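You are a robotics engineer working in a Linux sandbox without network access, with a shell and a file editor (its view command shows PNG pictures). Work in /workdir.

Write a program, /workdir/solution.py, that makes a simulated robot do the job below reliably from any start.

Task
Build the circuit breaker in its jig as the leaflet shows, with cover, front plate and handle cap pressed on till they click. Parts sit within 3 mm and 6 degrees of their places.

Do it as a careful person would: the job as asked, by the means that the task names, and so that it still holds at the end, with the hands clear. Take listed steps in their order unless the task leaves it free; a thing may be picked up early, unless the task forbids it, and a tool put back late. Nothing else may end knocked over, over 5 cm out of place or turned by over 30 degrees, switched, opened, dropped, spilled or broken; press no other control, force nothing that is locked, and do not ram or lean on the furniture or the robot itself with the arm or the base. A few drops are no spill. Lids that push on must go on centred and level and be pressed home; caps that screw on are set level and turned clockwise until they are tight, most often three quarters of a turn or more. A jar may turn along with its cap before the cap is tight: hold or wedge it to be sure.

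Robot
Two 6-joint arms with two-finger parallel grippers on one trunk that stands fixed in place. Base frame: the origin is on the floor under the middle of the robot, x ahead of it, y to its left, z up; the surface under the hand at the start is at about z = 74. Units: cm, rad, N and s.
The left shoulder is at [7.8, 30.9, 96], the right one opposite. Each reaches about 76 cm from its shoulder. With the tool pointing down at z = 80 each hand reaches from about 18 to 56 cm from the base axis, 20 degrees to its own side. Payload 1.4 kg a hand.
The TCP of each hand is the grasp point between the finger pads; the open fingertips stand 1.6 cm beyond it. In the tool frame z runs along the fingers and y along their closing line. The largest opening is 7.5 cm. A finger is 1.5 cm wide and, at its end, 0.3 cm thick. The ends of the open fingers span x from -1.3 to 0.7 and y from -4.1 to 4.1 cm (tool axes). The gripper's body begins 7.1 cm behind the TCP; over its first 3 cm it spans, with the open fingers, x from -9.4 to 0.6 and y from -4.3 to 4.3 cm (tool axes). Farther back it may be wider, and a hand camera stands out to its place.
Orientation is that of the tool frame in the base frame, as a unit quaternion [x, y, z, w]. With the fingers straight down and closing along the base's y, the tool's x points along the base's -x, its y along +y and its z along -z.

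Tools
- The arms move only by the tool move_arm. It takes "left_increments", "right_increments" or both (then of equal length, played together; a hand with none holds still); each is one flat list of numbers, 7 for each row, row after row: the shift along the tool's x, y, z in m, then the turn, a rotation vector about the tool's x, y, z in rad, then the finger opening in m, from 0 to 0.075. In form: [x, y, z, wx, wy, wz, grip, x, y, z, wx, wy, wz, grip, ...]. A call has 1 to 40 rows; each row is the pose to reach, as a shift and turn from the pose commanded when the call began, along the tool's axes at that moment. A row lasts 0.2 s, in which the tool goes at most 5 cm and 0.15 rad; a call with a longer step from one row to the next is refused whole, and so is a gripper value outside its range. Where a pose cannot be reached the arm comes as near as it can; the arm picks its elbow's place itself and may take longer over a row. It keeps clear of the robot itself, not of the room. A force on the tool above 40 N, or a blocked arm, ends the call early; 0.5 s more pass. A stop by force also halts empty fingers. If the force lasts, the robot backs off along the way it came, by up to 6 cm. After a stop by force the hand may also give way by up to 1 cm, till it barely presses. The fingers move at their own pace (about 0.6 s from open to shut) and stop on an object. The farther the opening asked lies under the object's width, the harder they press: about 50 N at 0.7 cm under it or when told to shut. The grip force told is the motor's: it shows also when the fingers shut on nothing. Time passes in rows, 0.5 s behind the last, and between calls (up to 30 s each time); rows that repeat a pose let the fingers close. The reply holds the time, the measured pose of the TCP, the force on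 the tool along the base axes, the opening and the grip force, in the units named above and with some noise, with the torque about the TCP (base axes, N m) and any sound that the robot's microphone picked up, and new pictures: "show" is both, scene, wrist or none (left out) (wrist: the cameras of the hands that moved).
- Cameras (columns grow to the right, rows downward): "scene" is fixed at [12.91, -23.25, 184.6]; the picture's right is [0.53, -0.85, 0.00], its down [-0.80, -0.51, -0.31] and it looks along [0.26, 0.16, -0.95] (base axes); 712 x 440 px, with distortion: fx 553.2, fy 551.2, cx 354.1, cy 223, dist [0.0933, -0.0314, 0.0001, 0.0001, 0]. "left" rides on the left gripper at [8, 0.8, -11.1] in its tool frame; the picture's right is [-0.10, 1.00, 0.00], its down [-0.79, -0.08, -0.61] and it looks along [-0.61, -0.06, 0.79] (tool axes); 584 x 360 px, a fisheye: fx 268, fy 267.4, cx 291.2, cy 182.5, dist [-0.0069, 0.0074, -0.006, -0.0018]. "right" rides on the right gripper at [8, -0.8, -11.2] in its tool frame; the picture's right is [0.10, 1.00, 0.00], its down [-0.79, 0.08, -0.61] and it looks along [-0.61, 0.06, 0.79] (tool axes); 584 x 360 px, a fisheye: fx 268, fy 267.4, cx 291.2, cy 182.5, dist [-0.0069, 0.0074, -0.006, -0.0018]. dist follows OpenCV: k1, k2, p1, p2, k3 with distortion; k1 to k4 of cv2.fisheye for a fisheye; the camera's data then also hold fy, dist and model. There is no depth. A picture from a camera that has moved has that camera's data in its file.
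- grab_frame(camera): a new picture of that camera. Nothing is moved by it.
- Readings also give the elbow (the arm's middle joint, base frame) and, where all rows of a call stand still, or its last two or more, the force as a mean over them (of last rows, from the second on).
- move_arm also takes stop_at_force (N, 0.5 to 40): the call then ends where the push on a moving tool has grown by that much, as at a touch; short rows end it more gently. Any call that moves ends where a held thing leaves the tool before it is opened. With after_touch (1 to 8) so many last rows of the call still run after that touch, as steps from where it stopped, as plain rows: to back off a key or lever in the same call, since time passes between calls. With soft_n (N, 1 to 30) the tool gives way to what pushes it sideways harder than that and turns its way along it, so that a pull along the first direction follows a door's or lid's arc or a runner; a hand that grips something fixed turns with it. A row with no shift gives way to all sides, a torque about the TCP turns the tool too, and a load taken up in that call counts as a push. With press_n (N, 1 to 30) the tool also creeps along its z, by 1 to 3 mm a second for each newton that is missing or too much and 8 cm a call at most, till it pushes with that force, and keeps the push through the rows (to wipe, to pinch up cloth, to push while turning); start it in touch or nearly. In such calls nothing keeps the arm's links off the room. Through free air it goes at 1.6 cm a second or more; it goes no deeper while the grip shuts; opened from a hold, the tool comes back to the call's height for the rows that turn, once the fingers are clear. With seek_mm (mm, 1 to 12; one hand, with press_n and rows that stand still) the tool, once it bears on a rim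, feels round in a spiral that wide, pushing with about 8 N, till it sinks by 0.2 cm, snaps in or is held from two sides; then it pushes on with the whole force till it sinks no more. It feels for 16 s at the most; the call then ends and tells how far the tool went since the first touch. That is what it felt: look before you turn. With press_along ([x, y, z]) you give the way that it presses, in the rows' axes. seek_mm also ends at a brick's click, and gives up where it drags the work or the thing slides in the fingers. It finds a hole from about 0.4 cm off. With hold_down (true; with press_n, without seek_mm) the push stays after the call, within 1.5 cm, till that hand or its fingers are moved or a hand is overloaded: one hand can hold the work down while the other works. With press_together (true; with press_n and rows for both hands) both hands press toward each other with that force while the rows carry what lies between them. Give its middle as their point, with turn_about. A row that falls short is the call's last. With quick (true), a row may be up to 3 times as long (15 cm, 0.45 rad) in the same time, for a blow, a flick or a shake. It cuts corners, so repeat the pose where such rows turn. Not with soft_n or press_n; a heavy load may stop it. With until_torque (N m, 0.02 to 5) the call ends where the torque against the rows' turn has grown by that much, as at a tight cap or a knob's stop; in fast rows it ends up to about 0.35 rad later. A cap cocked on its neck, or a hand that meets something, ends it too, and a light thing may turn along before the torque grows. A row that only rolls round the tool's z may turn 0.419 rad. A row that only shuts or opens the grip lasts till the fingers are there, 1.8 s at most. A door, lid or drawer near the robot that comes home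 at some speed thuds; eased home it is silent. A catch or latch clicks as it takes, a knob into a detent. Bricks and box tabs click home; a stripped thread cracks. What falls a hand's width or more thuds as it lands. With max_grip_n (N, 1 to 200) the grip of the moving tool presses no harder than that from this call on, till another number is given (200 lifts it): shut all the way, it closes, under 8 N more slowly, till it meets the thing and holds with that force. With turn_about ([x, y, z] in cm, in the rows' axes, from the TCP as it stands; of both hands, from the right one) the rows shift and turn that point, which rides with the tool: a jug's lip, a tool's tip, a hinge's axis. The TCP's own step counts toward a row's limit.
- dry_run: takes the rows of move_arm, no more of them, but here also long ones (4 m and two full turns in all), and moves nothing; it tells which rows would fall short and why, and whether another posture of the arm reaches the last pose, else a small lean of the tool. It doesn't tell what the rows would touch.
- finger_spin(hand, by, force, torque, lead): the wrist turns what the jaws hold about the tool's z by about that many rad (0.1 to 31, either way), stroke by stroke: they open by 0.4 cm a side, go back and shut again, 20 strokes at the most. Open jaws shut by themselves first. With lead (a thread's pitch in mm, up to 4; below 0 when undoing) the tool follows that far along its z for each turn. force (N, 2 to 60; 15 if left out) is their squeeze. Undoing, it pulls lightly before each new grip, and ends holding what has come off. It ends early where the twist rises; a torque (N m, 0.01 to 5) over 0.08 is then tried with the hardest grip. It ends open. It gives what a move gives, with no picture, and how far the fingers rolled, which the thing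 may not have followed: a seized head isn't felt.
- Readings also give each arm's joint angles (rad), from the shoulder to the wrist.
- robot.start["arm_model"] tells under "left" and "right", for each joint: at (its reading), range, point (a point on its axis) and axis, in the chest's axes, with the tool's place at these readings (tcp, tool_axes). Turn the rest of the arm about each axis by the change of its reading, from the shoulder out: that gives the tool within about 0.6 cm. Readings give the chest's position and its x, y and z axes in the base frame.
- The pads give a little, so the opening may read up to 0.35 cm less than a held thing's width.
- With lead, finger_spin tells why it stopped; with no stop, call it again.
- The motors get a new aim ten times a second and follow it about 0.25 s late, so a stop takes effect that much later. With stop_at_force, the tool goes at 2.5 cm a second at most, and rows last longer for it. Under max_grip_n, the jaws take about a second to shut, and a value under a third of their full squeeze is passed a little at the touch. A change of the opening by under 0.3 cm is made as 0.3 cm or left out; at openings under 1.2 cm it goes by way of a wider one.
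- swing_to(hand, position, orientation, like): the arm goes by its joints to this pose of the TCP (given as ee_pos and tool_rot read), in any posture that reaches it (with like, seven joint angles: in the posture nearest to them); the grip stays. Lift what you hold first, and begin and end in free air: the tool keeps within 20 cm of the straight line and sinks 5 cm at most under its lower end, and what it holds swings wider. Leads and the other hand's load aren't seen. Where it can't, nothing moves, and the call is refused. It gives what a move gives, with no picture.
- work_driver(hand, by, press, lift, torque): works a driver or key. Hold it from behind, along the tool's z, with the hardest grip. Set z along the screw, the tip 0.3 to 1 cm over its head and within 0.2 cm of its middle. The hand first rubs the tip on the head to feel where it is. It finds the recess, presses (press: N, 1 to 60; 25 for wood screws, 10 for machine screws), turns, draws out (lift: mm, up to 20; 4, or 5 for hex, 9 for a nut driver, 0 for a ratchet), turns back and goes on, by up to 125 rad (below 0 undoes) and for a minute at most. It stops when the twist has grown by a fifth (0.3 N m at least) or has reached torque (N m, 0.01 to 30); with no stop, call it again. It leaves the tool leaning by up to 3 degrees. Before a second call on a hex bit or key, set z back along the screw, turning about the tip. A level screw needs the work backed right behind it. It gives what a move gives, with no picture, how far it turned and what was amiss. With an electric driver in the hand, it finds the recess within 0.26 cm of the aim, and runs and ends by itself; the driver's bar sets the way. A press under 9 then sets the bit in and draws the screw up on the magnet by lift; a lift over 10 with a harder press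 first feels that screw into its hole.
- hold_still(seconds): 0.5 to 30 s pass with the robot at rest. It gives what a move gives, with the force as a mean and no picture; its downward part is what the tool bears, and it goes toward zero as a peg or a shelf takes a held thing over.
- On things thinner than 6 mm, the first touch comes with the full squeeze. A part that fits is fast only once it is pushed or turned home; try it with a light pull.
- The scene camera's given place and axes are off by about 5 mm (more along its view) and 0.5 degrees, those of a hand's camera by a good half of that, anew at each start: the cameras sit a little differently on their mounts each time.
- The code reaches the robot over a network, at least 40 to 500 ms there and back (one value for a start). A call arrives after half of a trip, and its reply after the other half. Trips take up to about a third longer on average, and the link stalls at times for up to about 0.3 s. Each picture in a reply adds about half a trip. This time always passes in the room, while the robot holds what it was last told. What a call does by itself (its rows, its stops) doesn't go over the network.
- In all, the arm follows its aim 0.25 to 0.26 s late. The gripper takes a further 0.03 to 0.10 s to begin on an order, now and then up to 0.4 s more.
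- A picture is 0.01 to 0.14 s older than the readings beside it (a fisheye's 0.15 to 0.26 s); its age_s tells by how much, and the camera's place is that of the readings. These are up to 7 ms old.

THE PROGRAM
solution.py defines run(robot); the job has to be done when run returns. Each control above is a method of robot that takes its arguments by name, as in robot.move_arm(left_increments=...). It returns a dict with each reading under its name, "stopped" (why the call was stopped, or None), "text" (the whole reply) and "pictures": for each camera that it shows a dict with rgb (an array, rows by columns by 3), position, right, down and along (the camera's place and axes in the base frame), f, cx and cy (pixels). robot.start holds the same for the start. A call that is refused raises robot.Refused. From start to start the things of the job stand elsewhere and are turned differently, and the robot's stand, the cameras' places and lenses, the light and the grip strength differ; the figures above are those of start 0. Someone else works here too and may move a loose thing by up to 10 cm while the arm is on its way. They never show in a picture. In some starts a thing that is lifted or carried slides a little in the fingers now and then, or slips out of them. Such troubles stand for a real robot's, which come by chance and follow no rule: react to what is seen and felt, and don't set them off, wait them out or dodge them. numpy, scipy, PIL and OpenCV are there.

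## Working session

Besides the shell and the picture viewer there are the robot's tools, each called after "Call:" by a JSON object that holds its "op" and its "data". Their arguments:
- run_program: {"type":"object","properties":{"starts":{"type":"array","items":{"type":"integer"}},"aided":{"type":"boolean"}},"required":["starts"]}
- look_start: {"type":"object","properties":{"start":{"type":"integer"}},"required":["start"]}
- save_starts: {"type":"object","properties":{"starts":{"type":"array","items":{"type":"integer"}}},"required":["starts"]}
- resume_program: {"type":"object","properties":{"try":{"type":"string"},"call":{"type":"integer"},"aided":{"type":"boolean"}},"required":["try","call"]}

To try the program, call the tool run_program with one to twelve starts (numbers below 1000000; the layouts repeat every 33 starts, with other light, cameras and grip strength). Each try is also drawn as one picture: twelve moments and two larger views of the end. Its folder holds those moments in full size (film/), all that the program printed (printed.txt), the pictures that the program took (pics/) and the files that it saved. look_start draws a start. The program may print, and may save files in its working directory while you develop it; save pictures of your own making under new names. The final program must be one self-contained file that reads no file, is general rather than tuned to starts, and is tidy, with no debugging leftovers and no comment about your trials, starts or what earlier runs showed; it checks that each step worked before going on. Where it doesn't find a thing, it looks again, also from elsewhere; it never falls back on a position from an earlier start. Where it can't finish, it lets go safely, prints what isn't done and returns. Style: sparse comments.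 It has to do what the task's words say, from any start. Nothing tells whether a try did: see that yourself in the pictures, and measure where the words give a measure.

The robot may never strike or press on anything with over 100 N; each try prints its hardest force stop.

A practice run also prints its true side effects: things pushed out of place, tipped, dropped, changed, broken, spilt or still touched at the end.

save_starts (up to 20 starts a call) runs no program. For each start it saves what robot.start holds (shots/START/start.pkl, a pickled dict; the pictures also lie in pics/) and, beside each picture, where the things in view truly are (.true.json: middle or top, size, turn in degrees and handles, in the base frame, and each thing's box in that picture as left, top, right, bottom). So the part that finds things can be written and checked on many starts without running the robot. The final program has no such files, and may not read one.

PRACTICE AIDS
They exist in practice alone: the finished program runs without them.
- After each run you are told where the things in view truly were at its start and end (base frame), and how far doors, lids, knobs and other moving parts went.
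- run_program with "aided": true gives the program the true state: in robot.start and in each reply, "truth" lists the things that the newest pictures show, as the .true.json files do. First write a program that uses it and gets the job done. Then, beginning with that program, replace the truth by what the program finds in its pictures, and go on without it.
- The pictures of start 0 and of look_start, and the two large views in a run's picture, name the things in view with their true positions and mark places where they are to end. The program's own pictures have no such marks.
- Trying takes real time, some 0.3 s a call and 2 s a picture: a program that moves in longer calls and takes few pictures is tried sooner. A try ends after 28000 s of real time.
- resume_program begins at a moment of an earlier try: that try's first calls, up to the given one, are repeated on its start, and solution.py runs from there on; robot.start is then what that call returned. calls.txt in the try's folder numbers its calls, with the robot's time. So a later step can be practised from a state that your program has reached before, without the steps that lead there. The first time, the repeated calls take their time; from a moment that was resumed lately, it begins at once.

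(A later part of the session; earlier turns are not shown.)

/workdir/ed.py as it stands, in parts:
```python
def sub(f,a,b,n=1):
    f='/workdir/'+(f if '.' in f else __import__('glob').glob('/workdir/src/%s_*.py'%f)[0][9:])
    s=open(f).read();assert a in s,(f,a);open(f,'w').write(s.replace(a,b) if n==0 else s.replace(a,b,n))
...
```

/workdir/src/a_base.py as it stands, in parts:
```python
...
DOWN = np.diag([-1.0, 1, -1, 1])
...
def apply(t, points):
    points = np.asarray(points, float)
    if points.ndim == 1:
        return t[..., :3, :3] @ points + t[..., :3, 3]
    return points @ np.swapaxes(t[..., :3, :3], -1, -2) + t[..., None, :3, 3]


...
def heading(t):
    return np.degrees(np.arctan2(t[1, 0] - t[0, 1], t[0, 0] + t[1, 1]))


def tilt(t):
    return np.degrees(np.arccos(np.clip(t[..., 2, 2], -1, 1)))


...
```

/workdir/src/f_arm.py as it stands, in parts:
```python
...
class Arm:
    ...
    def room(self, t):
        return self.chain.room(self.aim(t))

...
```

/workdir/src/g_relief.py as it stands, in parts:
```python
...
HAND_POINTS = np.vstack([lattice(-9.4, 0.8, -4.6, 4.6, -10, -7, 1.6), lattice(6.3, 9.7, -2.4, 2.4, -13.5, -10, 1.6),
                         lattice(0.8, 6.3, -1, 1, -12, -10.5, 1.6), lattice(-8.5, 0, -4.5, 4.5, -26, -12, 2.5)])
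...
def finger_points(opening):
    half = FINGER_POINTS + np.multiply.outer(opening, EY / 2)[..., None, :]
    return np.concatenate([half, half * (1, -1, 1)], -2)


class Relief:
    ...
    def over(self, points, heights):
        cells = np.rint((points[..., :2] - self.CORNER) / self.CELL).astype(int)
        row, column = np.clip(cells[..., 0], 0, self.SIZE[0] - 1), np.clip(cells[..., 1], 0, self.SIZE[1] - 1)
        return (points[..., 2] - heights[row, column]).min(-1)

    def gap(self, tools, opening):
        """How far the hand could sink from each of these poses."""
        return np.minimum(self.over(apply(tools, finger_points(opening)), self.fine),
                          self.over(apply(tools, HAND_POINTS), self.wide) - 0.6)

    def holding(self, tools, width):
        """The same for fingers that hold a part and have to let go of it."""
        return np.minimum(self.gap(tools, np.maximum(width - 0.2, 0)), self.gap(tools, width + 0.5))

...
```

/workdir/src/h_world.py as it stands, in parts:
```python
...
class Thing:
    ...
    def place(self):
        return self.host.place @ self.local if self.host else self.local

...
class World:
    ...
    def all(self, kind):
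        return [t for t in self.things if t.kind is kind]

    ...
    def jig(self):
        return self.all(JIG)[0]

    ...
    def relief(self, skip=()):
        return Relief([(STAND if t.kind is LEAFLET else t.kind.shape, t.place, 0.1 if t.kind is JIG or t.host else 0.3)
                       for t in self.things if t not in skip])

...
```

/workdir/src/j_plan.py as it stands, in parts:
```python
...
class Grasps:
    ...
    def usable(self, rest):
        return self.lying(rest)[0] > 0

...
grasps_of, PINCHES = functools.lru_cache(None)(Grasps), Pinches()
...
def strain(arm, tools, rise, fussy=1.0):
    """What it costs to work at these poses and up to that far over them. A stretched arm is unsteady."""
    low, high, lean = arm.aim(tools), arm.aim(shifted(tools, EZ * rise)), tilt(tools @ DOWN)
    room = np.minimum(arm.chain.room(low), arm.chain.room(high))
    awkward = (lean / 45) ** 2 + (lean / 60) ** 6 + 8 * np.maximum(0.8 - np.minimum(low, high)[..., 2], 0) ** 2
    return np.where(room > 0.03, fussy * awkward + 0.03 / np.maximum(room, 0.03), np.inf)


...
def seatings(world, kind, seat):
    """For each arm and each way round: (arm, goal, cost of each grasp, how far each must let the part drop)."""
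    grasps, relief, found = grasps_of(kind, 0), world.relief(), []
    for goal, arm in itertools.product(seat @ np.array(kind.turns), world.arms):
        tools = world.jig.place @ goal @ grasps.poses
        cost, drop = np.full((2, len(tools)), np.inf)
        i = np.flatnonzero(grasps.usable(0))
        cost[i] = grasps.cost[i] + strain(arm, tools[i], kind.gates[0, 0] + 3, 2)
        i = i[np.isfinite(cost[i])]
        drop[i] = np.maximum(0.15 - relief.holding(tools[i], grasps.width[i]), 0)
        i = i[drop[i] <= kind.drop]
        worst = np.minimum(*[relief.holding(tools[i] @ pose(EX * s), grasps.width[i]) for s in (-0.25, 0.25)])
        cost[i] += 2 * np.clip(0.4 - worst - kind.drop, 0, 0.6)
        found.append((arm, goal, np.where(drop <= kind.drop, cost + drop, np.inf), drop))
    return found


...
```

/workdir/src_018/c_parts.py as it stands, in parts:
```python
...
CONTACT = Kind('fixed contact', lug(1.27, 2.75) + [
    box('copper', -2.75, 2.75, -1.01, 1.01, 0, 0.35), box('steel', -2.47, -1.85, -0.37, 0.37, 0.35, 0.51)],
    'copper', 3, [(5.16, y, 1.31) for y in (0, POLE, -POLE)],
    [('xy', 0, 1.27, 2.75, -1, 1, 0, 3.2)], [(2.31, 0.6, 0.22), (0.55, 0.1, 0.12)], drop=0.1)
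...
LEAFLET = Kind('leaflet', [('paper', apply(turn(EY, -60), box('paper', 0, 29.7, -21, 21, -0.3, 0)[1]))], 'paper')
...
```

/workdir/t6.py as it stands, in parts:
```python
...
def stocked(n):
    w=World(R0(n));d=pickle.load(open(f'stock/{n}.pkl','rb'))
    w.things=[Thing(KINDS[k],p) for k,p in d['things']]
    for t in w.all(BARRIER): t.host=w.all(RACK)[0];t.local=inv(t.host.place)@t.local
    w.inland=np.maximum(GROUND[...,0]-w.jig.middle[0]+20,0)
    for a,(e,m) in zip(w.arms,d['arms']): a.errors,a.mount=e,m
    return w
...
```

```bash
cd /workdir && cat src/l_work.py; cat dev.py; cat devlog.py
```

```text
# ---------------------------------------------------------------- taking and putting down

def stand_off(world, plan):
    arm, tool, relief = plan.arm, plan.thing.place @ plan.grasp, world.relief()
    arm.grip = plan.opening
    top = shifted(tool, EZ * (relief.headroom(arm, tool) + 0.7))
    for back in (3, 1.5, 0):
        way = np.array([shifted(top, -tool[:3, 2] * s) for s in np.linspace(0, back, 4)])
        if arm.room(way).min() > 0 and relief.air(arm, way).min() > 0.5:
            break
    return way[-1]


def grab(world, plan):
    arm, thing = plan.arm, plan.thing
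    tool, high = thing.place @ plan.grasp, np.inf
    for allowed in (0.3, 0.35, 0.5, 0.6):
        arm.stroke(tool, world.relief().headroom(arm, tool))
        off = untwist(inv(tool) @ arm.tool)
        say('   at', off[:3], np.degrees(off[3:]), arm.force)
        before, high = high, arm.tool[2, 3] - tool[2, 3]
        down = high < max(0.7, before - 0.25) and norm(arm.learn(0.7, 0.7)) < allowed
        if down or high > max(0.7, before - 0.25):
            break
    if not down:
        raise Trouble('the fingers do not get down round the %s' % thing.kind.name, thing.middle)
    if plan.grasps is PINCHES:
        arm.lower(shifted(tool, -EZ), 1)
    arm.set_grip(0)
    say('   grip %.2f of %.2f' % (arm.opening, plan.width))
    if not max(plan.width - 0.4, plan.width / 3) < arm.opening < plan.span + 0.3:
        arm.release(plan.opening)
        raise Trouble('the fingers missed the %s' % thing.kind.name, thing.middle)
    world.things.remove(thing)
    arm.held = Held(world, arm, thing, inv(plan.shut @ twist(untwist(inv(tool) @ arm.tool) * (1, 0, 1, 0, 1, 0))))


def fetch(world, plan, wary):
    arm, thing = plan.arm, plan.thing
    near = stand_off(world, plan)
    world.travel(arm, shifted(near, EZ * 2), plan.opening)
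    arm.rehearse(near)
    view = arm.picture()
    confirm(world, view, thing)
    if wary and intruder(world, view, (thing.place @ plan.grasp)[:3, 3], 7, thing):
        raise Trouble('something stands next to the %s' % thing.kind.name, thing.middle)
    grab(world, plan)


def hand_over(world, plan):
    """Each hand comes in from its own side; the one that gives keeps still till the other has hold."""
    giver, onward, taker = plan.arm, plan.onward, plan.onward.arm
    offered, away = plan.goal @ inv(giver.held.place), EY * 8 * np.sign(giver.chain.base[1])
    waiting = shifted(plan.goal @ onward.grasp, EZ * 6 - away)
    world.travel(giver, shifted(offered, away))
    world.drive(taker, waiting, onward.opening)
    giver.slide(offered)
    onward.thing = Thing(BARRIER, giver.tool @ giver.held.place)
    world.things.append(onward.thing)
    try:
        near = stand_off(world, onward)
        taker.slide(near)
        taker.rehearse(near)
        grab(world, onward)
    except Trouble as trouble:
        world.things.remove(onward.thing)
        taker.slide(shifted(taker.tool, EZ * 3))
        taker.slide(waiting)
        raise Trouble(str(trouble))
    giver.release(giver.opening + 1.6)
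    giver.slide(giver.tool @ pose(EZ * -5), 1.5)
    giver.slide(shifted(giver.tool, away))


def let_go(world, arm, place, host=None):
    """Opens the fingers as wide as there is room for and takes the hand up. Gives the part and the pose that it was let go at."""
    held, relief = arm.held, world.relief()
    arm.relax()
    tool = arm.tool
    least = min(relief.gap(tool, held.width + 0.4), 0.35) - 0.05
    spreads = list(itertools.takewhile(lambda s: relief.gap(tool, held.width + s + 0.4) > least, np.arange(0.3, 2, 0.2)))
    world.things.append(Thing(held.kind, place, host, True))
    arm.release(held.width + max(spreads + [0.6]))
    arm.slide(shifted(arm.tool, EZ * (world.relief().headroom(arm, arm.tool) + 1)), 1.2)
    return world.things[-1], tool


def put_down(world, arm, goal, wary):
    held, kind = arm.held, arm.held.kind
    tool = goal @ inv(held.place)
    near = shifted(tool, EZ * (world.relief().headroom(arm, tool) + 2.5))
    world.travel(arm, shifted(near, EZ * 2))
    arm.rehearse(near)
    view = arm.picture()
    held.slid(world, view)
    middle = apply(goal, kind.shape.centre)
    if wary and intruder(world, view, middle, kind.shape.radius + 3):
        raise Trouble('the spot for the %s is not free' % kind.name, middle)
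    tool = goal @ inv(held.place)
    if arm.room(tool) < -0.1 or world.relief().gap(tool, held.width) < -0.3:
        tool = shifted(near, -EZ * (apply(near @ held.place, kind.shape.points)[:, 2].min() - TABLE))
    arm.stroke(shifted(tool, -EZ * 0.6), near[2, 3] - tool[2, 3] - 1)
    place, rest = arm.tool @ held.place, kind.rests[rest_of(kind, goal)]
    say('   down', (place - goal)[:3, 3], arm.force)
    if arm.tool[2, 3] > tool[2, 3] + 0.7:
        raise Trouble('the spot for the %s is not free' % kind.name, middle)
    level = turn(EZ, heading(place @ inv(rest))) @ rest
    let_go(world, arm, shifted(level, (apply(place, kind.balance) - apply(level, kind.balance)) * (1, 1, 0) + EZ * TABLE))


def set_aside(world, arm):
    """Puts what the hand holds on a free spot of the table."""
    kind, relief = arm.held.kind, world.relief()
    rest = kind.rests[rest_of(kind, arm.tool @ arm.held.place)]
    goals = np.array([shifted(turn(EZ, a), spot) @ pose(-apply(rest, kind.shape.centre) * (1, 1, 0)) @ rest
                      for spot in free_spots(world, kind, relief) for a in range(0, 360, 15)])
    tools = goals @ inv(arm.held.place)
    cost = strain(arm, tools, 4) + np.linalg.norm(tools[:, :3, 3] - arm.tool[:3, 3], axis=1) / 30 + DICE.random(len(tools))
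    put_down(world, arm, goals[np.argmin(cost + 9 * np.maximum(0.2 - relief.gap(tools, arm.opening + 1.5), 0))], False)


# ---------------------------------------------------------------- fitting a part in

class Doubt:
    """How far a part may truly be from where it is believed to be, narrowed down by where it comes to rest."""

    SPOTS = np.array(list(itertools.product(np.arange(-0.48, 0.5, 0.04), repeat=2)))

    def __init__(self, sight, vague):
        self.errors = (DICE.standard_t(4, (3000, 3)) * 0.05 + DICE.standard_t(3, (3000, 1)) * 0.1 * sight) * vague
        self.short, self.weights = 0.4 * DICE.random(3000) ** 4, np.ones(3000)

    def passing(self, xy, play, blur):
        off = np.abs(xy[..., None, :] + self.errors[:, :2])
        return 0.9 / (1 + np.exp(np.minimum((off - play) / blur, 30))).prod(-1)

    def aim(self, gates):
        return self.SPOTS[np.argmax(self.passing(self.SPOTS, gates[:, 1:].min(0), 0.03) @ self.weights)]

    def through(self, rest, gates, lowest, highest):
        """Takes in where the part came to rest; gives the chance that it has passed these guides."""
        z, free, held_up = rest[2] + self.errors[:, 2], 1, 0.003
        for level, *play in gates:
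            passes = self.passing(rest[:2], play, 0.02)
            held_up, free = held_up + free * (1 - passes) * np.exp(-0.5 * ((z - level) / 0.1) ** 2), free * passes
        down = free * np.exp(-0.5 * ((z - np.clip(z, lowest, highest + self.short)) / 0.1) ** 2)
        self.weights, chance = self.weights * (held_up + down), self.weights @ down
        return chance / self.weights.sum()


def peck(arm, seat, top, levels):
    """Lowers the held part over its seat from level to level, till it is held up. Gives where it has got to."""
    for k, z in enumerate(levels):
        tool = shifted(seat @ inv(arm.held.place), EZ * z)
        if k:
            arm.lower(tool, levels[k - 1] - z)
        else:
            arm.stroke(tool, top - z)
            arm.learn(0.3)
        off = untwist(inv(seat) @ arm.tool @ arm.held.place)
        say('   peck', off[:3], np.degrees(off[3:]), '%.2f' % z, arm.force, arm.clicked)
        if off[2] > z + 0.5:
            break
    return off[:3]


def feel_in(world, plan):
    """Brings the held part down into its seat, a little aside each time that it comes to rest on a rim."""
    arm, held, kind, relief = plan.arm, plan.arm.held, plan.thing.kind, world.relief()
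    seat, doubt, arm.clicked = world.jig.place @ plan.goal, None, False
    top = max(relief.headroom(arm, seat @ inv(held.place)), kind.gates[0, 0] + 0.6)
    near = shifted(seat @ inv(held.place), EZ * (top + 0.3))
    world.travel(arm, shifted(near, EZ * 2))
    arm.rehearse(near)
    for attempt in range(24):
        if attempt % 3 == 1 or not doubt:
            view = arm.picture()
            seen = find_seat(world, view, kind, plan.goal)
            seat = seat @ twist(untwist(inv(seat) @ seen) / 2) if doubt else seen
            side = kind is BARRIER and side_view(world, arm, plan.goal)
            slid = measure_barrier(world, arm, side, plan.goal, seat) if side else held.slid(world, view)
            if slid or not doubt:
                doubt = Doubt(view.tool[:3, :3] @ held.sight @ seen[:3, :3], held.vague)
            tool = world.jig.place @ plan.goal @ inv(held.place)
            drop = max(0.1 - relief.holding(tool, held.width), 0)
            if drop > kind.drop + 0.3 or arm.room(tool) < -0.1:
                raise Trouble('the %s sits badly in the fingers' % kind.name)
            floor = drop - 0.3 if drop > 0.3 else -0.9
            gates = kind.gates[kind.gates[:, 0] > min(floor + 0.25, kind.gates[0, 0] - 0.01)]
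        aim = doubt.aim(gates)
        rest = peck(arm, seat @ pose((*aim, 0)), top, sorted({max(z - 0.9, floor) for z in (*gates[:, 0], 0)}, reverse=True))
        chance = doubt.through(rest + (*aim, 0), gates, -9 if drop else 0, max(drop, 0.3 * kind.clicks))
        say('   aim', aim, 'through %.2f drop %.2f' % (chance, drop))
        if chance > max(0.9 - 0.1 * attempt, 0.5) or arm.clicked and kind.clicks:
            return
    raise Trouble('the %s does not go in' % kind.name)


def push(world, arm, tool, width, forces):
    """Presses with the fingertips on the top of a part, over where they held it."""
    opening, back = arm.grip, arm.tool
    arm.set_grip(width - 1.1)
    arm.stroke(shifted(tool, -EZ * (world.relief().gap(tool, arm.grip) + 0.4)), 2.4)
    arm.press(apply(arm.tool, (0.1, 0, 1.6)), forces)
    arm.slide(back, 1.2)
    arm.set_grip(opening)


def insert(world, plan):
    arm, kind = plan.arm, plan.thing.kind
    for again in (True, True, False):
        feel_in(world, plan)
        if kind.clicks and not arm.clicked:
            arm.press(apply(arm.tool @ arm.held.place, kind.shape.centre), FIRM)
        say('   end', untwist(inv(world.jig.place @ plan.goal) @ arm.tool @ arm.held.place)[:3])
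        thing, tool = let_go(world, arm, plan.goal, world.jig)
        for _ in range(2):
            if arm.clicked if kind.clicks else sits(world, arm, thing):
                if kind.clicks: shows_seated(world, arm.picture(), thing)
                return
            say('   DOES NOT SIT')
            push(world, arm, tool, plan.width, FIRM if kind.clicks else (8,))
        if arm.clicked and kind.clicks or sits(world, arm, thing):
            break
        if again:
            thing.local, thing.host = thing.place, None
            plan.thing, plan.opening = thing, arm.grip
            plan.grasp = plan.shut = inv(thing.place) @ tool
            grab(world, plan)
    else:
        world.doubts.append('the %s may not sit right' % kind.name)
    if kind.clicks and not arm.clicked:
        world.doubts.append('the %s was not heard to click' % kind.name)


def empty_hands(world):
    for arm in world.arms:
        if arm.held:
            set_aside(world, arm)


def next_move(world, kind, seat):
    things = [t for t in world.all(kind) if t.host is not world.jig]
    if not things:
        look_everywhere(world)
        raise Trouble('no %s is to be seen' % kind.name)
    for thing in things:
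        if not thing.sure:
            examine(world, thing)
    return plan_move(world, things, seat)


def carry_out(world, plan, wary):
    """Does what is left to do of a plan."""
    if not any(arm.held for arm in world.arms):
        fetch(world, plan, wary)
    if plan.onward and plan.arm.held:
        hand_over(world, plan)
    plan = plan.onward or plan
    if plan.drop is None:
        put_down(world, plan.arm, plan.goal, wary)
    else:
        insert(world, plan)


def install(world, kind, seat):
    """Brings a part of this kind to its seat, by way of other spots on the table where need be."""
    troubles, spot, plan = 0, None, None
    for _ in range(16):
        if world.occupant(kind, seat):
            return
        mark(world, (kind.name, troubles))
        try:
            if spot is not None:
                look_again(world, spot)
                spot = None
            if kind is not BARRIER or not any(arm.held for arm in world.arms):
                plan = None
                empty_hands(world)
                world.solve(1)
                plan = next_move(world, kind, seat)
            say(kind.name, seat[:3, 3], describe(world, plan))
            carry_out(world, plan, troubles < 2)
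        except Trouble as trouble:
            say('TROUBLE', trouble)
            troubles, spot = troubles + 1, trouble.spot
            if troubles > 6:
                raise
            if plan:
                plan.shun()
    raise Trouble('the %s cannot be brought to its place' % kind.name)


def clear_away(world):
    for _ in range(4):
        try:
            empty_hands(world)
            for arm in world.arms:
                world.park(arm)
            return
        except Trouble as trouble:
            print('While clearing away:', trouble)


def open_steps(world):
    return [(kind, seat) for kind in ORDER for seat in kind.seats if not world.all(JIG) or not world.occupant(kind, seat)]


def run(robot):
    world = World(robot)
    try:
        take_stock(world)
        while open_steps(world):
            install(world, *open_steps(world)[0])
    except Trouble as trouble:
        print('Stopped: %s. Not fitted: %s.' % (trouble, ', '.join(kind.name for kind, _ in open_steps(world))))
    clear_away(world)
    if world.doubts:
        print('Not sure: %s.' % '; '.join(world.doubts))
    elif not open_steps(world):
        print('The circuit breaker is built.')
import pickle,sys,os,glob,json,time
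for f in sorted(glob.glob('/workdir/src/*.py')): exec(compile(open(f).read(),f,'exec'))
exec(compile(open('/workdir/devlog.py').read(),'devlog.py','exec'));LOUD=True
np.set_printoptions(precision=2,suppress=True,linewidth=170)
def load(run): return pickle.load(open(glob.glob(f'/workdir/runs/{run:03d}_*/log.pkl')[0],'rb'))
def pic(l): return list(l['pictures'].values())[0]
def start(i): return pickle.load(open(f'/workdir/shots/{i}/start.pkl','rb'))
def save(name,im): cv2.imwrite(f'/workdir/v/{name}.png',np.clip(im,0,255).astype(np.uint8)[...,::-1])
def grid(ims,n):
    ims=list(ims)
    while len(ims)%n: ims.append(np.zeros_like(ims[0]))
    return np.vstack([np.hstack(ims[k:k+n]) for k in range(0,len(ims),n)])
def overlay(view,things,ks=None,c=None,w=160,size=460,gamma=.75,text='',reach=2):
    ks=range(len(things)) if ks is None else ks
    if c is None: c=view.pixels(apply(things[ks[0]][1],things[ks[0]][0].centre))[0]
    s=size/w;o=np.array(c)-w/2
    M=np.array([[s,0,-o[0]*s],[0,s,-o[1]*s]])
    im=cv2.warpAffine(view.rgb,M,(size,size),flags=cv2.INTER_CUBIC)
    im=np.ascontiguousarray((np.clip(im/255,0,1)**gamma*255).astype(np.uint8))
    for k in ks:
        if not len(things[k][0].marks): continue
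        ol=Outline(view,things,k);off,wt,_=ol.measure(things[k][1],reach)
        uv=(view.pixels(apply(things[k][1],ol.marks))-o)*s
        for u,f,ww in zip(uv,off,wt):
            cv2.circle(im,(int(u[0]*16),int(u[1]*16)),16,(255,0,255) if ww==0 or abs(f)>1 else (0,255,255),-1,cv2.LINE_AA,4)
    cv2.putText(im,str(text),(3,14),0,.5,(255,255,0),1)
    return im
def plot(series,w=320,h=240,title='',line=True):
    im=np.full((h,w,3),255,np.uint8);X=np.concatenate([np.asarray(s[0],float) for s in series]);Y=np.concatenate([np.asarray(s[1],float) for s in series])
    x0,x1,y0,y1=X.min(),X.max()+1e-9,Y.min(),Y.max()+1e-9
    f=lambda x,y:(int(35+(x-x0)/(x1-x0)*(w-45)),int(h-20-(y-y0)/(y1-y0)*(h-40)))
    if y0<0<y1: cv2.line(im,f(x0,0),f(x1,0),(190,190,190))
    if x0<0<x1: cv2.line(im,f(0,y0),f(0,y1),(190,190,190))
    for (x,y),c in zip(series,[(0,0,220),(220,0,0),(0,150,0),(200,120,0),(150,0,150),(0,0,0)]*5):
        p=[f(a,b) for a,b in zip(x,y)]
        for a,b in zip(p,p[1:]):
            if line: cv2.line(im,a,b,tuple((k+400)//3 for k in c),1,cv2.LINE_AA)
        for a in p: cv2.circle(im,a,2,c,-1)
    for t,p in ((f'{y1:.3g}',(0,22)),(f'{y0:.3g}',(0,h-20)),(f'{x0:.3g}',(30,h-4)),(f'{x1:.3g}',(w-40,h-4)),(title,(60,12))): cv2.putText(im,t,p,0,.4,(0,0,0))
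    return im
def runlog(run,s=None): return pickle.load(open(glob.glob(f'/workdir/runs/{run:03d}_start{s if s is not None else "*"}/log.pkl')[0],'rb'))
class Replay:
    class Refused(Exception): pass
    def __init__(s,d): s.start=d['start'];s.log=d['log'];s.n=0
    def __getattr__(s,name):
        def call(**kw):
            if s.n>=len(s.log): raise SystemExit('log ends')
            n,k,r=s.log[s.n];s.n+=1
            assert n==name,(s.n,n,name)
            return r
        return call
def truth(s):
    T={}
    for c in ('scene','left','right'):
        j=json.load(open(f'/workdir/shots/{s%33}/pics/000_{c}.true.json'));j=j if isinstance(j,list) else j.get('things',j)
        for t in j: T[(t['name'],tuple(t['centre']))]=t
    return list(T.values())
def surveyed(f,fn=None):
    d=pickle.load(open(f+'/log.pkl','rb'));G=[r for n,k,r in d['log'] if n=='grab_frame']
    class R:
        start=d['start']
        def grab_frame(s,camera): return G.pop(0)
    w=World(R());w.look=lambda arm,*a:[arm.picture()] if G and arm.side in G[0]['pictures'] else []
    return w,(fn or survey)(w)
class Resume(Replay):
    def __init__(s,d,n): Replay.__init__(s,d);s.n=n
def at(run,s,n):
    """world as of the last mark at or before call n, with a replaying robot"""
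    d=runlog(run,s);m=max(k for k in d['marks'] if k<=n);r=Resume(d,m);w=thaw(World(r),d['marks'][m][1]);return w,r,d['marks'][m][0]

@functools.lru_cache(4)
def cached(run,s): return runlog(run,s)
def state(run,s,n):
    """world after call n was worked on, and the last picture up to then"""
    d=cached(run,s);w=thaw(World(Resume(d,0)),pickle.loads(d['states'][min(n,max(d['states']))]))
    m=max(i for i in range(n) if d['log'][i][0]=='grab_frame');v=thaw(World(Resume(d,m)),pickle.loads(d['states'][m]))
    side=d['log'][m][1]['camera'];view=[a for a in v.arms if a.side==side][0].picture()
    arm=[a for a in w.arms if a.side==side][0];view.arm=arm;view.held=arm.held if view.held else None;o=w.other(arm);view.beside=[(hand(round(o.opening,1)),o.tool)]
    return w,view
def drawn(w,view,things,c=None,width=200,size=460,text=''):
    sh=w.scene(view,things);mine=[(t.kind.shape,view.tool@shifted(t.local,-t.bias) if isinstance(t,Held) else t.place) for t in things]
    return overlay(view,mine+sh,range(len(things)),c,width,size,text=text)
def commands(run,s):
    """per move: (n, side, joint commands of the rows, q before, q after, force)"""
    d=cached(run,s);st=d['start'];out=[];C={h:Chain(st,h) for h in('left','right')}
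    rd=lambda r,h:pose(r[h+'_ee_pos'],Rotation.from_quat(r[h+'_tool_rot']).as_matrix())
    T={h:rd(st,h) for h in C};Q={h:C[h].inverse(T[h]) for h in C}
    for n,(name,kw,r) in enumerate(d['log']):
        if name!='move_arm': continue
        h='left' if 'left_increments' in kw else 'right';R=np.reshape(kw[h+'_increments'],(-1,7))
        P=np.array([T[h]]+[T[h]@pose(x[:3]*100,rot(x[3:6])) for x in R]);q=C[h].inverse(rd(r,h))
        out.append((n+1,h,C[h].inverse(P),Q[h],q,np.array(r[h+'_wrist_force'])));Q[h]=q
        T[h]=rd(r,h) if r['stopped'] or 'out of reach' in r['text'] else P[-1]
    return out
import re
def pecks(run,s):
    """(n, kind, seat, off(6), z commanded, force, last of its round)"""
    out=[];L=open('/workdir/runs/%03d_start%d/say.txt'%(run,s)).read().split('\n');K={k.name:k for k in ORDER}
    for i,l in enumerate(L):
        m=re.match(r'\d+ ([a-z ]+) \[([^\]]*)\] \w+ \[',l)
        if m and m[1] in K: kind=K[m[1]];p=np.array(m[2].split(),float);seat=min(kind.seats,key=lambda t:norm(t[:3,3]-p))
        if ' peck ' in l:
            v=[np.array(x.split(),float) for x in re.findall(r'\[([^\]]*)\]',l)]
            out.append((int(l.split()[0]),kind,seat,np.r_[v[1],np.radians(v[2])],float(re.search(r'\] (-?[\d.]+) \[',l)[1]),v[3],' peck ' not in L[i+1]))
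    return out
def world_at(run,s,n):
    d=cached(run,s);w=thaw(World(Resume(d,0)),pickle.loads(d['states'][min(n,max(d['states']))]))
    if w.inland is None and w.all(JIG): w.inland=np.maximum(GROUND[...,0]-w.jig.middle[0]+20,0)
    return w
def sidepic(run,s,n,width=150,size=460):
    w,v=state(run,s,n);a=w.other(v.arm)
    if a.held: sh=[(BARRIER.shape,a.tool@a.held.place)]
    else: sh=[(BARRIER.shape,w.things[-1].place)];w.things.pop()
    return overlay(v,sh+w.scene(v),[0],None,width,size,text='%d:%d'%(s,n))


import pickle, time, traceback, sys, os
np.set_printoptions(precision=2,suppress=True,linewidth=170)
LINES=[];WORLDS=[]
_init=World.__init__
def _new(w,r): _init(w,r);WORLDS.append(w)
World.__init__=_new
def say(*a):
    LINES.append('%d '%(len(TAP.log) if 'TAP' in globals() else 0)+' '.join(map(str,a)))
    if a[0] in('TROUBLE','   DOES NOT SIT') and not globals().get('LOUD'): print(LINES[-1])
    if globals().get('LOUD'): print(LINES[-1])
def describe(w,p):
    g=p.grasp;a=p.thing.place@g;b=(w.all(JIG)[0].place@p.goal if p.drop is not None else p.goal)@g
    return '%s %s %s%s%.0f/%.0f%s=%.1f'%(p.thing.kind.name[:4],p.thing.middle[:2].round(),p.arm.side[0].upper(),'xy'[int(abs(g[1,1])>.5)],tilt(a@DOWN),tilt(b@DOWN),'>%s'%p.goal[:2,3].round() if p.drop is None else 'd%.1f'%p.drop if p.drop>0 else '',p.cost)+(' then '+describe(w,p.onward) if p.onward else '')
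class Tap:
    def __init__(s, robot): s.r=robot;s.start=robot.start;s.Refused=robot.Refused;s.log=[];s.extra={};s.marks={};s.states={}
    def __getattr__(s, name):
        def call(**kw):
            if WORLDS: s.states[len(s.log)]=pickle.dumps(freeze(WORLDS[-1],True))
            r=getattr(s.r,name)(**kw);s.log.append((name,kw,dict(r)));return r
        return call
    def dump(s):
        pickle.dump(dict(start=dict(s.start),log=s.log,extra=s.extra,marks=s.marks,states=s.states),open('log.pkl','wb'));open('say.txt','w').write('\n'.join(LINES)+'\n')
def freeze(w,light=False):
    things=list({id(t):t for t in w.things+[s.thing for s in w.sightings]+[t.host for t in w.things if t.host]}.values())
    ix=lambda t:[id(x) for x in things].index(id(t))
    return dict(things=[(t.kind.name,t.local.copy(),ix(t.host) if t.host else None,t in w.things,{k:v for k,v in vars(t).items() if k not in('kind','local','host')}) for t in things],
        arms=[{k:(v if k!='held' or not v else (v.kind.name,{k:x for k,x in vars(v).items() if k not in('kind','look','mask')})) for k,v in vars(a).items() if k not in('robot','chain')} for a in w.arms],
        sightings=[(w.arms.index(s.arm),ix(s.thing),{k:v for k,v in vars(s).items() if k not in('arm','thing')}) for s in w.sightings if not light],
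        more={k:v for k,v in vars(w).items() if k not in('arms','things','sightings')})
def thaw(w,d):
    K={k.name:k for k in globals().values() if isinstance(k,Kind) and k is not FULL_RACK}
    T=[Thing(K[n],l) for n,l,*_ in d['things']]
    for t,(_,_,h,_,m) in zip(T,d['things']): t.host=None if h is None else T[h];vars(t).update(m)
    w.things=[t for t,x in zip(T,d['things']) if x[3]];w.sightings=[]
    for a,v in zip(w.arms,d['arms']):
        vars(a).update(v)
        if 'command' not in v: a.command=a.chain.forward(a.q+a.lag)
        if a.held: n,m=a.held;a.held=Held.__new__(Held);vars(a.held).update(m);a.held.kind=K[n]
    for a,t,v in d['sightings']:
        s=Sighting.__new__(Sighting);vars(s).update(v);s.arm,s.thing=w.arms[a],T[t];w.sightings.append(s)
    vars(w).update(d['more']);return w
def mark(w,tag):
    say('MARK',*tag)
    if 'TAP' in globals(): TAP.marks[len(TAP.log)]=(tag,pickle.loads(pickle.dumps(freeze(w))))
if 'run' in globals():
  _run=run
  def run(robot):
    global TAP
    TAP=Tap(robot);t0=time.time();c0=time.process_time()
    if robot.start.get('time_s',9)>1:
        f,n=open('/workdir/resume.txt').read().split();n=int(n)
        d=pickle.load(open('/workdir/runs/%s/log.pkl'%f,'rb'));print('resumed',f,n)
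        TAP.start=d['start'];TAP.log=d['log'][:n];TAP.marks={k:v for k,v in d['marks'].items() if k<=n};TAP.states={k:v for k,v in d.get('states',{}).items() if k<=n}
        globals()['take_stock']=lambda w:thaw(w,d['marks'][n][1])
    try: _run(TAP)
    except Exception: traceback.print_exc(limit=-3,file=sys.stdout)
    print('calls',len(TAP.log),'pictures',sum(n=='grab_frame' for n,_,_ in TAP.log),'real',round(time.time()-t0),'cpu',round(time.process_time()-c0))
    TAP.dump()
```

```bash
cd /workdir && cat t6.py && diff src_018/j_plan.py src/j_plan.py; diff src_018/g_relief.py src/g_relief.py; cat ed.py; cat py
```

```text
from dev import *
KINDS={k.name:k for k in ORDER+[JIG,RACK,LEAFLET]}
class R0:
    def __init__(s,n): s.start=start(n)
def stocked(n):
    w=World(R0(n));d=pickle.load(open(f'stock/{n}.pkl','rb'))
    w.things=[Thing(KINDS[k],p) for k,p in d['things']]
    for t in w.all(BARRIER): t.host=w.all(RACK)[0];t.local=inv(t.host.place)@t.local
    w.inland=np.maximum(GROUND[...,0]-w.jig.middle[0]+20,0)
    for a,(e,m) in zip(w.arms,d['arms']): a.errors,a.mount=e,m
    return w
def show(w,p):
    if not np.isfinite(p.cost): return 'NONE@%s/%d'%(p.thing.middle[:2].round(),heading(p.thing.place))
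    g=p.grasp;a=p.thing.place@g;b=(w.all(JIG)[0].place@p.goal if p.drop is not None else p.goal)@g
    return '%s%s%.0f/%.0f%s=%.1f'%(p.arm.side[0].upper(),'xy'[int(abs(g[1,1])>.5)],tilt(a@DOWN),tilt(b@DOWN),'>'+'~'*int(p.span>p.width)+p.thing.kind.name[:2] if p.drop is None else 'd%.1f'%p.drop if p.drop>0 else '',p.cost)
def settled(k,t):
    r=k.rests[rest_of(k,t)];return shifted(turn(EZ,heading(t@inv(r)))@r,(t[0,3],t[1,3],74))
def dry(w,kinds=ORDER):
    jig=w.all(JIG)[0];out=[]
    for kind in kinds:
        o=[]
        for seat in kind.seats:
            for _ in range(5):
                loose=[t for t in w.all(kind) if t.host is not jig]
                if not loose: break
                try: p=plan_move(w,loose,seat)
                except Trouble as e: o.append(str(e));p=Plan(np.inf,loose[0])
                o.append(show(w,p));w.things.remove(p.thing)
                if p.drop is None and np.isfinite(p.cost): w.things.append(Thing(p.thing.kind,settled(p.thing.kind,p.goal)))
                else: w.things.append(Thing(kind,seat,jig));break
        out.append(kind.name[:4]+' '+' '.join(o))
    return out
def one(n):
    w=stocked(n);t0=time.time();o=dry(w);print(n,w.all(JIG)[0].middle[:2].round(),round(time.time()-t0),'s',' | '.join(o));sys.stdout.flush()
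if __name__=='__main__':
    from multiprocessing import Pool
    Pool(2).map(one,[int(a) for a in sys.argv[1:]] or [int(f[6:-4]) for f in sorted(glob.glob('stock/*.pkl'))],1)
136c136
<         drop[i] = np.maximum(0.15 - relief.gap(tools[i], grasps.width[i] + 0.5), 0)
---
>         drop[i] = np.maximum(0.15 - relief.holding(tools[i], grasps.width[i]), 0)
138c138
<         worst = np.minimum(*[relief.gap(tools[i] @ pose(EX * s), grasps.width[i] + 0.5) for s in (-0.25, 0.25)])
---
>         worst = np.minimum(*[relief.holding(tools[i] @ pose(EX * s), grasps.width[i]) for s in (-0.25, 0.25)])
15c15
< BEAM = box('black', 0, 16.3, -43, 43, 0, 87)[1]
---
> TRUNK = [v for _, v in [box('black', 0, 16.3, -43, 43, 0, 87)] + mirrored([peg('black', (6, 30, 0), 9, 101)])]
30c30
<         solids = [(BEAM, 0)] + [(apply(place, v), margin) for shape, place, margin in things for v in shape.solids]
---
>         solids = [(v, 0) for v in TRUNK] + [(apply(place, v), margin) for shape, place, margin in things for v in shape.solids]
47a48,51
>     def holding(self, tools, width):
>         """The same for fingers that hold a part and have to let go of it."""
>         return np.minimum(self.gap(tools, np.maximum(width - 0.2, 0)), self.gap(tools, width + 0.5))
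> 
74c78
<     raise Trouble('no free way for the %s hand' % arm.side)
---
>     raise OutOfReach('no free way for the %s hand' % arm.side)
def sub(f,a,b,n=1):
    f='/workdir/'+(f if '.' in f else __import__('glob').glob('/workdir/src/%s_*.py'%f)[0][9:])
    s=open(f).read();assert a in s,(f,a);open(f,'w').write(s.replace(a,b) if n==0 else s.replace(a,b,n))
def between(f,a,b,new):
    f='/workdir/'+(f if '.' in f else __import__('glob').glob('/workdir/src/%s_*.py'%f)[0][9:])
    s=open(f).read();i=s.index(a);j=s.index(b,i+1) if b else len(s);open(f,'w').write(s[:i]+new+s[j:])
#!/bin/bash
cd /workdir; export OMP_NUM_THREADS=1 OPENBLAS_NUM_THREADS=1; cat > q_tmp$$.py; (echo "from dev import *"; cat q_tmp$$.py) > q_$$.py; rm q_tmp$$.py; python q_$$.py "$@"; mv q_$$.py /tmp/last_q.py
```

```bash
cd /workdir && ./py <<'E'
from t6 import *
w=stocked(32);kind=CONTACT
print(w.jig.place[:3,3])
g=grasps_of(kind,0);relief=w.relief()
for seat in kind.seats:
  for arm in w.arms:
    tools=w.jig.place@seat@g.poses
    i=np.flatnonzero(g.usable(0));c=g.cost[i]+strain(arm,tools[i],kind.gates[0,0]+3,2);i=i[np.isfinite(c)]
    if not len(i): print(arm.side,'none');continue
    a=relief.gap(tools[i],g.width[i]+.5);b=relief.gap(tools[i],g.width[i]-.2)
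    print(seat[:3,3],arm.side,len(i),(a>.05).sum(),(b>.05).sum(),(np.minimum(a,b)>.05).sum(),a.max(),b.max())
E
```

```text
[55.46 -3.19 74.  ]
[5.16 0.   1.31] left 147 0 0 0 -0.1650139441816577 -0.1650139441816577
[5.16 0.   1.31] right 230 0 0 0 -0.014958940684550726 -0.006052967536419374
[5.16 3.4  1.31] left 203 0 0 0 -0.055480018729554104 -0.02567031484393567
[5.16 3.4  1.31] right 189 0 0 0 -0.055480018729554104 -0.02567031484393567
[ 5.16 -3.4   1.31] left 93 0 0 0 -2.5954491632910845 -2.5954491632910845
[ 5.16 -3.4   1.31] right 266 0 0 0 0.02864409851680705 0.02864409851680705
```

```bash
cd /workdir && ./py <<'E'
from t6 import *
for n in (32,13):
  w=stocked(n);kind=CONTACT
  print(n,w.jig.place[:3,3],heading(w.jig.place),[(t.place[:3,3],heading(t.place)) for t in w.all(LEAFLET)])
  g=grasps_of(kind,0);relief=w.relief()
  for seat in kind.seats:
   for arm in w.arms:
    tools=w.jig.place@seat@g.poses
    i=np.flatnonzero(g.usable(0));c=g.cost[i]+strain(arm,tools[i],kind.gates[0,0]+3,2);i=i[np.isfinite(c)]
    if not len(i): print(arm.side,'none');continue
    a=relief.over(apply(tools[i],finger_points(g.width[i]+.5)),relief.fine);b=relief.over(apply(tools[i],HAND_POINTS),relief.wide)-.6
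    k=np.argmax(np.minimum(a,b))
    print(seat[:3,3],arm.side,len(i),(a>.05).sum(),(b>.05).sum(),'best %.2f %.2f'%(a[k],b[k]),'tilt %.0f'%tilt(tools[i[k]]@DOWN),'minimum tilt %.0f'%tilt(tools[i]@DOWN).min(),g.width[i[k]])
E
ls runs | tr '\n' ' '
```

```text
32 [55.46 -3.19 74.  ] 1.9663292472920608 [(array([74.,  1., 74.]), np.float64(-1.0))]
[5.16 0.   1.31] left 147 0 1 best -0.09 -0.17 tilt 50 minimum tilt 45 2.0
[5.16 0.   1.31] right 230 0 68 best -0.01 2.46 tilt 40 minimum tilt 35 2.0
[5.16 3.4  1.31] left 203 0 41 best -0.06 1.15 tilt 45 minimum tilt 40 2.0
[5.16 3.4  1.31] right 189 0 27 best -0.06 1.15 tilt 45 minimum tilt 40 2.0
[ 5.16 -3.4   1.31] left 93 0 0 best 0.04 -2.60 tilt 60 minimum tilt 60 2.0
[ 5.16 -3.4   1.31] right 266 0 104 best 0.03 3.75 tilt 35 minimum tilt 35 2.0
13 [54.59 -5.98 74.  ] -0.9125432575763931 [(array([75.75, -8.  , 74.  ]), np.float64(-2.0))]
[5.16 0.   1.31] left 112 0 0 best -0.69 -0.77 tilt 50 minimum tilt 50 2.0
[5.16 0.   1.31] right 308 8 116 best 0.03 3.75 tilt 35 minimum tilt 30 2.0
[5.16 3.4  1.31] left 169 0 11 best -0.09 -0.17 tilt 50 minimum tilt 45 2.0
[5.16 3.4  1.31] right 273 9 79 best -0.01 2.46 tilt 40 minimum tilt 35 2.0
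[ 5.16 -3.4   1.31] left 93 0 0 best 0.04 -2.60 tilt 60 minimum tilt 60 2.0
[ 5.16 -3.4   1.31] right 315 0 153 best 0.03 3.75 tilt 35 minimum tilt 30 2.0
002_start1 004_start0 005_start0 006_start0 007_start37 008_start37 009_start37 010_start13 010_start2 010_start31 011_start15 011_start20 011_start23 011_start26 011_start32 011_start5 011_start7 011_start9 012_start15 012_start26 013_start15 013_start26 014_start15 014_start26 014_start5 014_start7 015_start15 015_start26 015_start5 015_start7 016_start38 016_start40 016_start48 016_start59 017_start13 017_start2 017_start5 017_start9 018_start13 018_start2 018_start5 018_start9 019_start11 019_start12 019_start28 019_start4 
```

```bash
cd /workdir && ./py <<'E'
from t6 import *
for n in (32,):
  w=stocked(n);kind=CONTACT
  g=grasps_of(kind,0);relief=w.relief()
  for seat in kind.seats:
   for arm in w.arms[1:]:
    tools=w.jig.place@seat@g.poses
    i=np.flatnonzero(g.usable(0));s=strain(arm,tools[i],kind.gates[0,0]+3,2);i=i[np.isfinite(s)];s=s[np.isfinite(s)]
    a=relief.holding(tools[i],g.width[i])
    for k in np.argsort(-a)[:8]:
        p=g.poses[i[k]];print(seat[1,3],'gap %.2f cost %.2f strain %.2f'%(a[k],g.cost[i[k]],s[k]),'tip',apply(p,(0,0,1.63)),'z',p[:3,2],'x',p[:3,0],'room %.2f'%arm.room(tools[i[k]]))
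E
grep -h "fixed contact \[" runs/01[78]_start13/say.txt | head; grep -h -A14 "fixed contact \[" runs/018_start13/say.txt | grep -v rehears | head -60
```

```text
0.0 gap -0.01 cost 1.75 strain 3.75 tip [2.38 0.   2.7 ] z [ 0.64  0.   -0.77] x [-0.77  0.   -0.64] room 0.27
0.0 gap -0.06 cost 1.60 strain 2.55 tip [2.38 0.   2.7 ] z [ 0.71  0.   -0.71] x [-0.71  0.   -0.71] room 0.48
0.0 gap -0.06 cost 1.85 strain 2.67 tip [2.75 0.   2.7 ] z [ 0.71  0.   -0.71] x [-0.71  0.   -0.71] room 0.44
0.0 gap -0.17 cost 1.56 strain 3.19 tip [2.38 0.   2.7 ] z [ 0.77  0.   -0.64] x [-0.64  0.   -0.77] room 0.63
0.0 gap -0.17 cost 1.68 strain 3.19 tip [2.75 0.   2.7 ] z [ 0.77  0.   -0.64] x [-0.64  0.   -0.77] room 0.60
0.0 gap -0.21 cost 1.32 strain 3.68 tip [2.38 0.   2.5 ] z [ 0.64  0.   -0.77] x [-0.77  0.   -0.64] room 0.27
0.0 gap -0.21 cost 1.48 strain 3.16 tip [2.01 0.   2.5 ] z [ 0.64  0.   -0.77] x [-0.77  0.   -0.64] room 0.31
0.0 gap -0.21 cost 1.59 strain 4.39 tip [2.75 0.   2.5 ] z [ 0.64  0.   -0.77] x [-0.77  0.   -0.64] room 0.22
3.4 gap -0.06 cost 1.60 strain 3.96 tip [2.38 0.   2.7 ] z [ 0.71  0.   -0.71] x [-0.71  0.   -0.71] room 0.28
3.4 gap -0.06 cost 1.85 strain 4.52 tip [2.75 0.   2.7 ] z [ 0.71  0.   -0.71] x [-0.71  0.   -0.71] room 0.24
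3.4 gap -0.17 cost 1.56 strain 3.30 tip [2.38 0.   2.7 ] z [ 0.77  0.   -0.64] x [-0.64  0.   -0.77] room 0.47
3.4 gap -0.17 cost 1.68 strain 3.41 tip [2.75 0.   2.7 ] z [ 0.77  0.   -0.64] x [-0.64  0.   -0.77] room 0.44
3.4 gap -0.26 cost 1.54 strain 3.49 tip [2.01 0.   2.5 ] z [ 0.71  0.   -0.71] x [-0.71  0.   -0.71] room 0.32
3.4 gap -0.26 cost 1.33 strain 3.91 tip [2.38 0.   2.5 ] z [ 0.71  0.   -0.71] x [-0.71  0.   -0.71] room 0.28
3.4 gap -0.26 cost 1.50 strain 4.45 tip [2.75 0.   2.5 ] z [ 0.71  0.   -0.71] x [-0.71  0.   -0.71] room 0.24
3.4 gap -0.37 cost 1.49 strain 3.23 tip [2.01 0.   2.5 ] z [ 0.77  0.   -0.64] x [-0.64  0.   -0.77] room 0.50
-3.4 gap 0.03 cost 1.87 strain 4.79 tip [2.38 0.   2.7 ] z [ 0.57  0.   -0.82] x [-0.82  0.   -0.57] room 0.20
-3.4 gap -0.01 cost 1.75 strain 2.13 tip [2.38 0.   2.7 ] z [ 0.64  0.   -0.77] x [-0.77  0.   -0.64] room 0.44
-3.4 gap -0.06 cost 1.85 strain 2.41 tip [2.75 0.   2.7 ] z [ 0.71  0.   -0.71] x [-0.71  0.   -0.71] room 0.59
-3.4 gap -0.06 cost 1.60 strain 2.41 tip [2.38 0.   2.7 ] z [ 0.71  0.   -0.71] x [-0.71  0.   -0.71] room 0.62
-3.4 gap -0.17 cost 1.56 strain 3.18 tip [2.38 0.   2.7 ] z [ 0.77  0.   -0.64] x [-0.64  0.   -0.77] room 0.76
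-3.4 gap -0.17 cost 1.68 strain 3.18 tip [2.75 0.   2.7 ] z [ 0.77  0.   -0.64] x [-0.64  0.   -0.77] room 0.73
-3.4 gap -0.17 cost 1.52 strain 3.66 tip [2.01 0.   2.5 ] z [ 0.57  0.   -0.82] x [-0.82  0.   -0.57] room 0.25
-3.4 gap -0.17 cost 1.39 strain 4.63 tip [2.38 0.   2.5 ] z [ 0.57  0.   -0.82] x [-0.82  0.   -0.57] room 0.20
78    still there? fixed contact [42.16 27.73 75.66] 1.50
78    still there? fixed contact [42.16 27.73 75.66] 1.50
78    still there? toggle mechanism [42.42 36.42 77.72] 1.35
78    looked again; missing []
78 phase barrier [10.03  1.7   1.31] phas [54. 28.] Ly40/40>[38.  7.]=9.6 then phas [54. 28.] Ry45/45=0.0
81    sight 0.67+0.72 [ 0.02 -0.26  0.21] 0.2
82    at [0.03 0.05 0.05] [ 0.07  0.25 -0.22] [-1.2  0.6  1.1]
83    grip 0.16 of 0.28
84    held 0.76 [ 0.12 -0.01 -0.05] [ 0.03  0.   -0.03] bias 0.13
90    at [0.02 0.13 0.04] [ 0.19  0.05 -0.21] [0.7 0.9 1.9]
91    grip 0.41 of 0.28
92    held 0.74 [-0.18 -0.06  0.22] [ 0.   -0.03 -0.1 ] bias -0.10
99    jig 0.74 637 [ 0.34 -0.31 -0.12] [ 0.05  0.01 -0.34]
```

```bash
cd /workdir && python - <<'E'
from ed import *
sub('j',"""        i = i[drop[i] <= kind.drop]
""","""        cost[drop > kind.drop + 0.15] = np.inf
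        i = np.flatnonzero(np.isfinite(cost))
""")
sub('j',"""        cost[i] += 2 * np.clip(0.4 - worst - kind.drop, 0, 0.6)
        found.append((arm, goal, np.where(drop <= kind.drop, cost + drop, np.inf), drop))""","""        cost[i] += 2 * np.clip(0.4 - worst - kind.drop, 0, 0.6) + drop[i] + 12 * np.maximum(drop[i] - kind.drop, 0)
        found.append((arm, goal, cost, drop))""")
E
time python t6.py 32 13 2>&1 | cut -c1-900
```

```text
13 [55. -6.] 98 s fixe Ry40/40d0.2=6.5 Lx0/0>fi=9.0 Ry40/40d0.2=7.4 Ly35/35>fi=7.6 Ry35/35d0.1=5.3 | spli Ry35/35=2.7 Ly45/45d1.1=7.6 it cannot be taken hold of where it lies NONE@[79. 17.]/47 | trip Ry10/10d0.0=1.2 Ry35/35>tr=5.8 Ry20/20d1.1=3.4 Ly60/60>~tr=8.4 Ry10/10d1.0=2.6 | cont Ry40/40=5.9 | togg Ly0/0>to=3.6 Ry20/20d0.0=1.9 | cove Rx20/20=2.5 | alar Rx20/20d0.3=4.9 | shun Rx20/20d0.2=2.1 | fron Rx0/0>fr=4.0 Rx20/20=2.3 | hand Ry45/31>ha=5.1 Rx20/20=2.0 | phas Ly45/45>ph=8.7 Ry40/40=3.7 Ly45/45>ph=10.3 Ry45/45=5.4 Ly20/20=2.0 Ly30/30=5.0
32 [55. -3.] 137 s fixe Rx0/0>fi=9.5 Ry45/45d0.2=8.0 Ly45/45d0.2=9.0 Ly0/0>fi=8.3 Ry40/40d0.2=6.8 | spli Ry40/40=3.5 Ly40/40d1.1=7.0 Ly20/20>sp=7.3 Ry35/35d1.0=5.7 | trip Ry20/20=1.3 Ry30/30d0.7=4.1 Rx45/45>~tr=8.7 Rx10/10=3.1 | cont Lx30/30=5.2 | togg Ly10/10>to=3.9 Ry30/30=2.3 | cove Rx0/0>co=5.1 Ry30/30=3.3 | alar Ry10/10>al=6.2 Lx30/30d0.3=4.4 | shun Ry20/20>sh=5.5 Rx30/30d0.3=3.9 | fron Rx35/35=4.4 | hand Ly45/31>ha=5.4 Ry30/30=2.7 | phas Ly40/40>ph=9.9 Ry45/45=6.0 Ly45/45>ph=12.5 Ry45/45=8.3 Ly20/20=1.3 Ly20/20=7.1
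real	2m17.922s
user	3m34.720s
sys	0m19.084s
```

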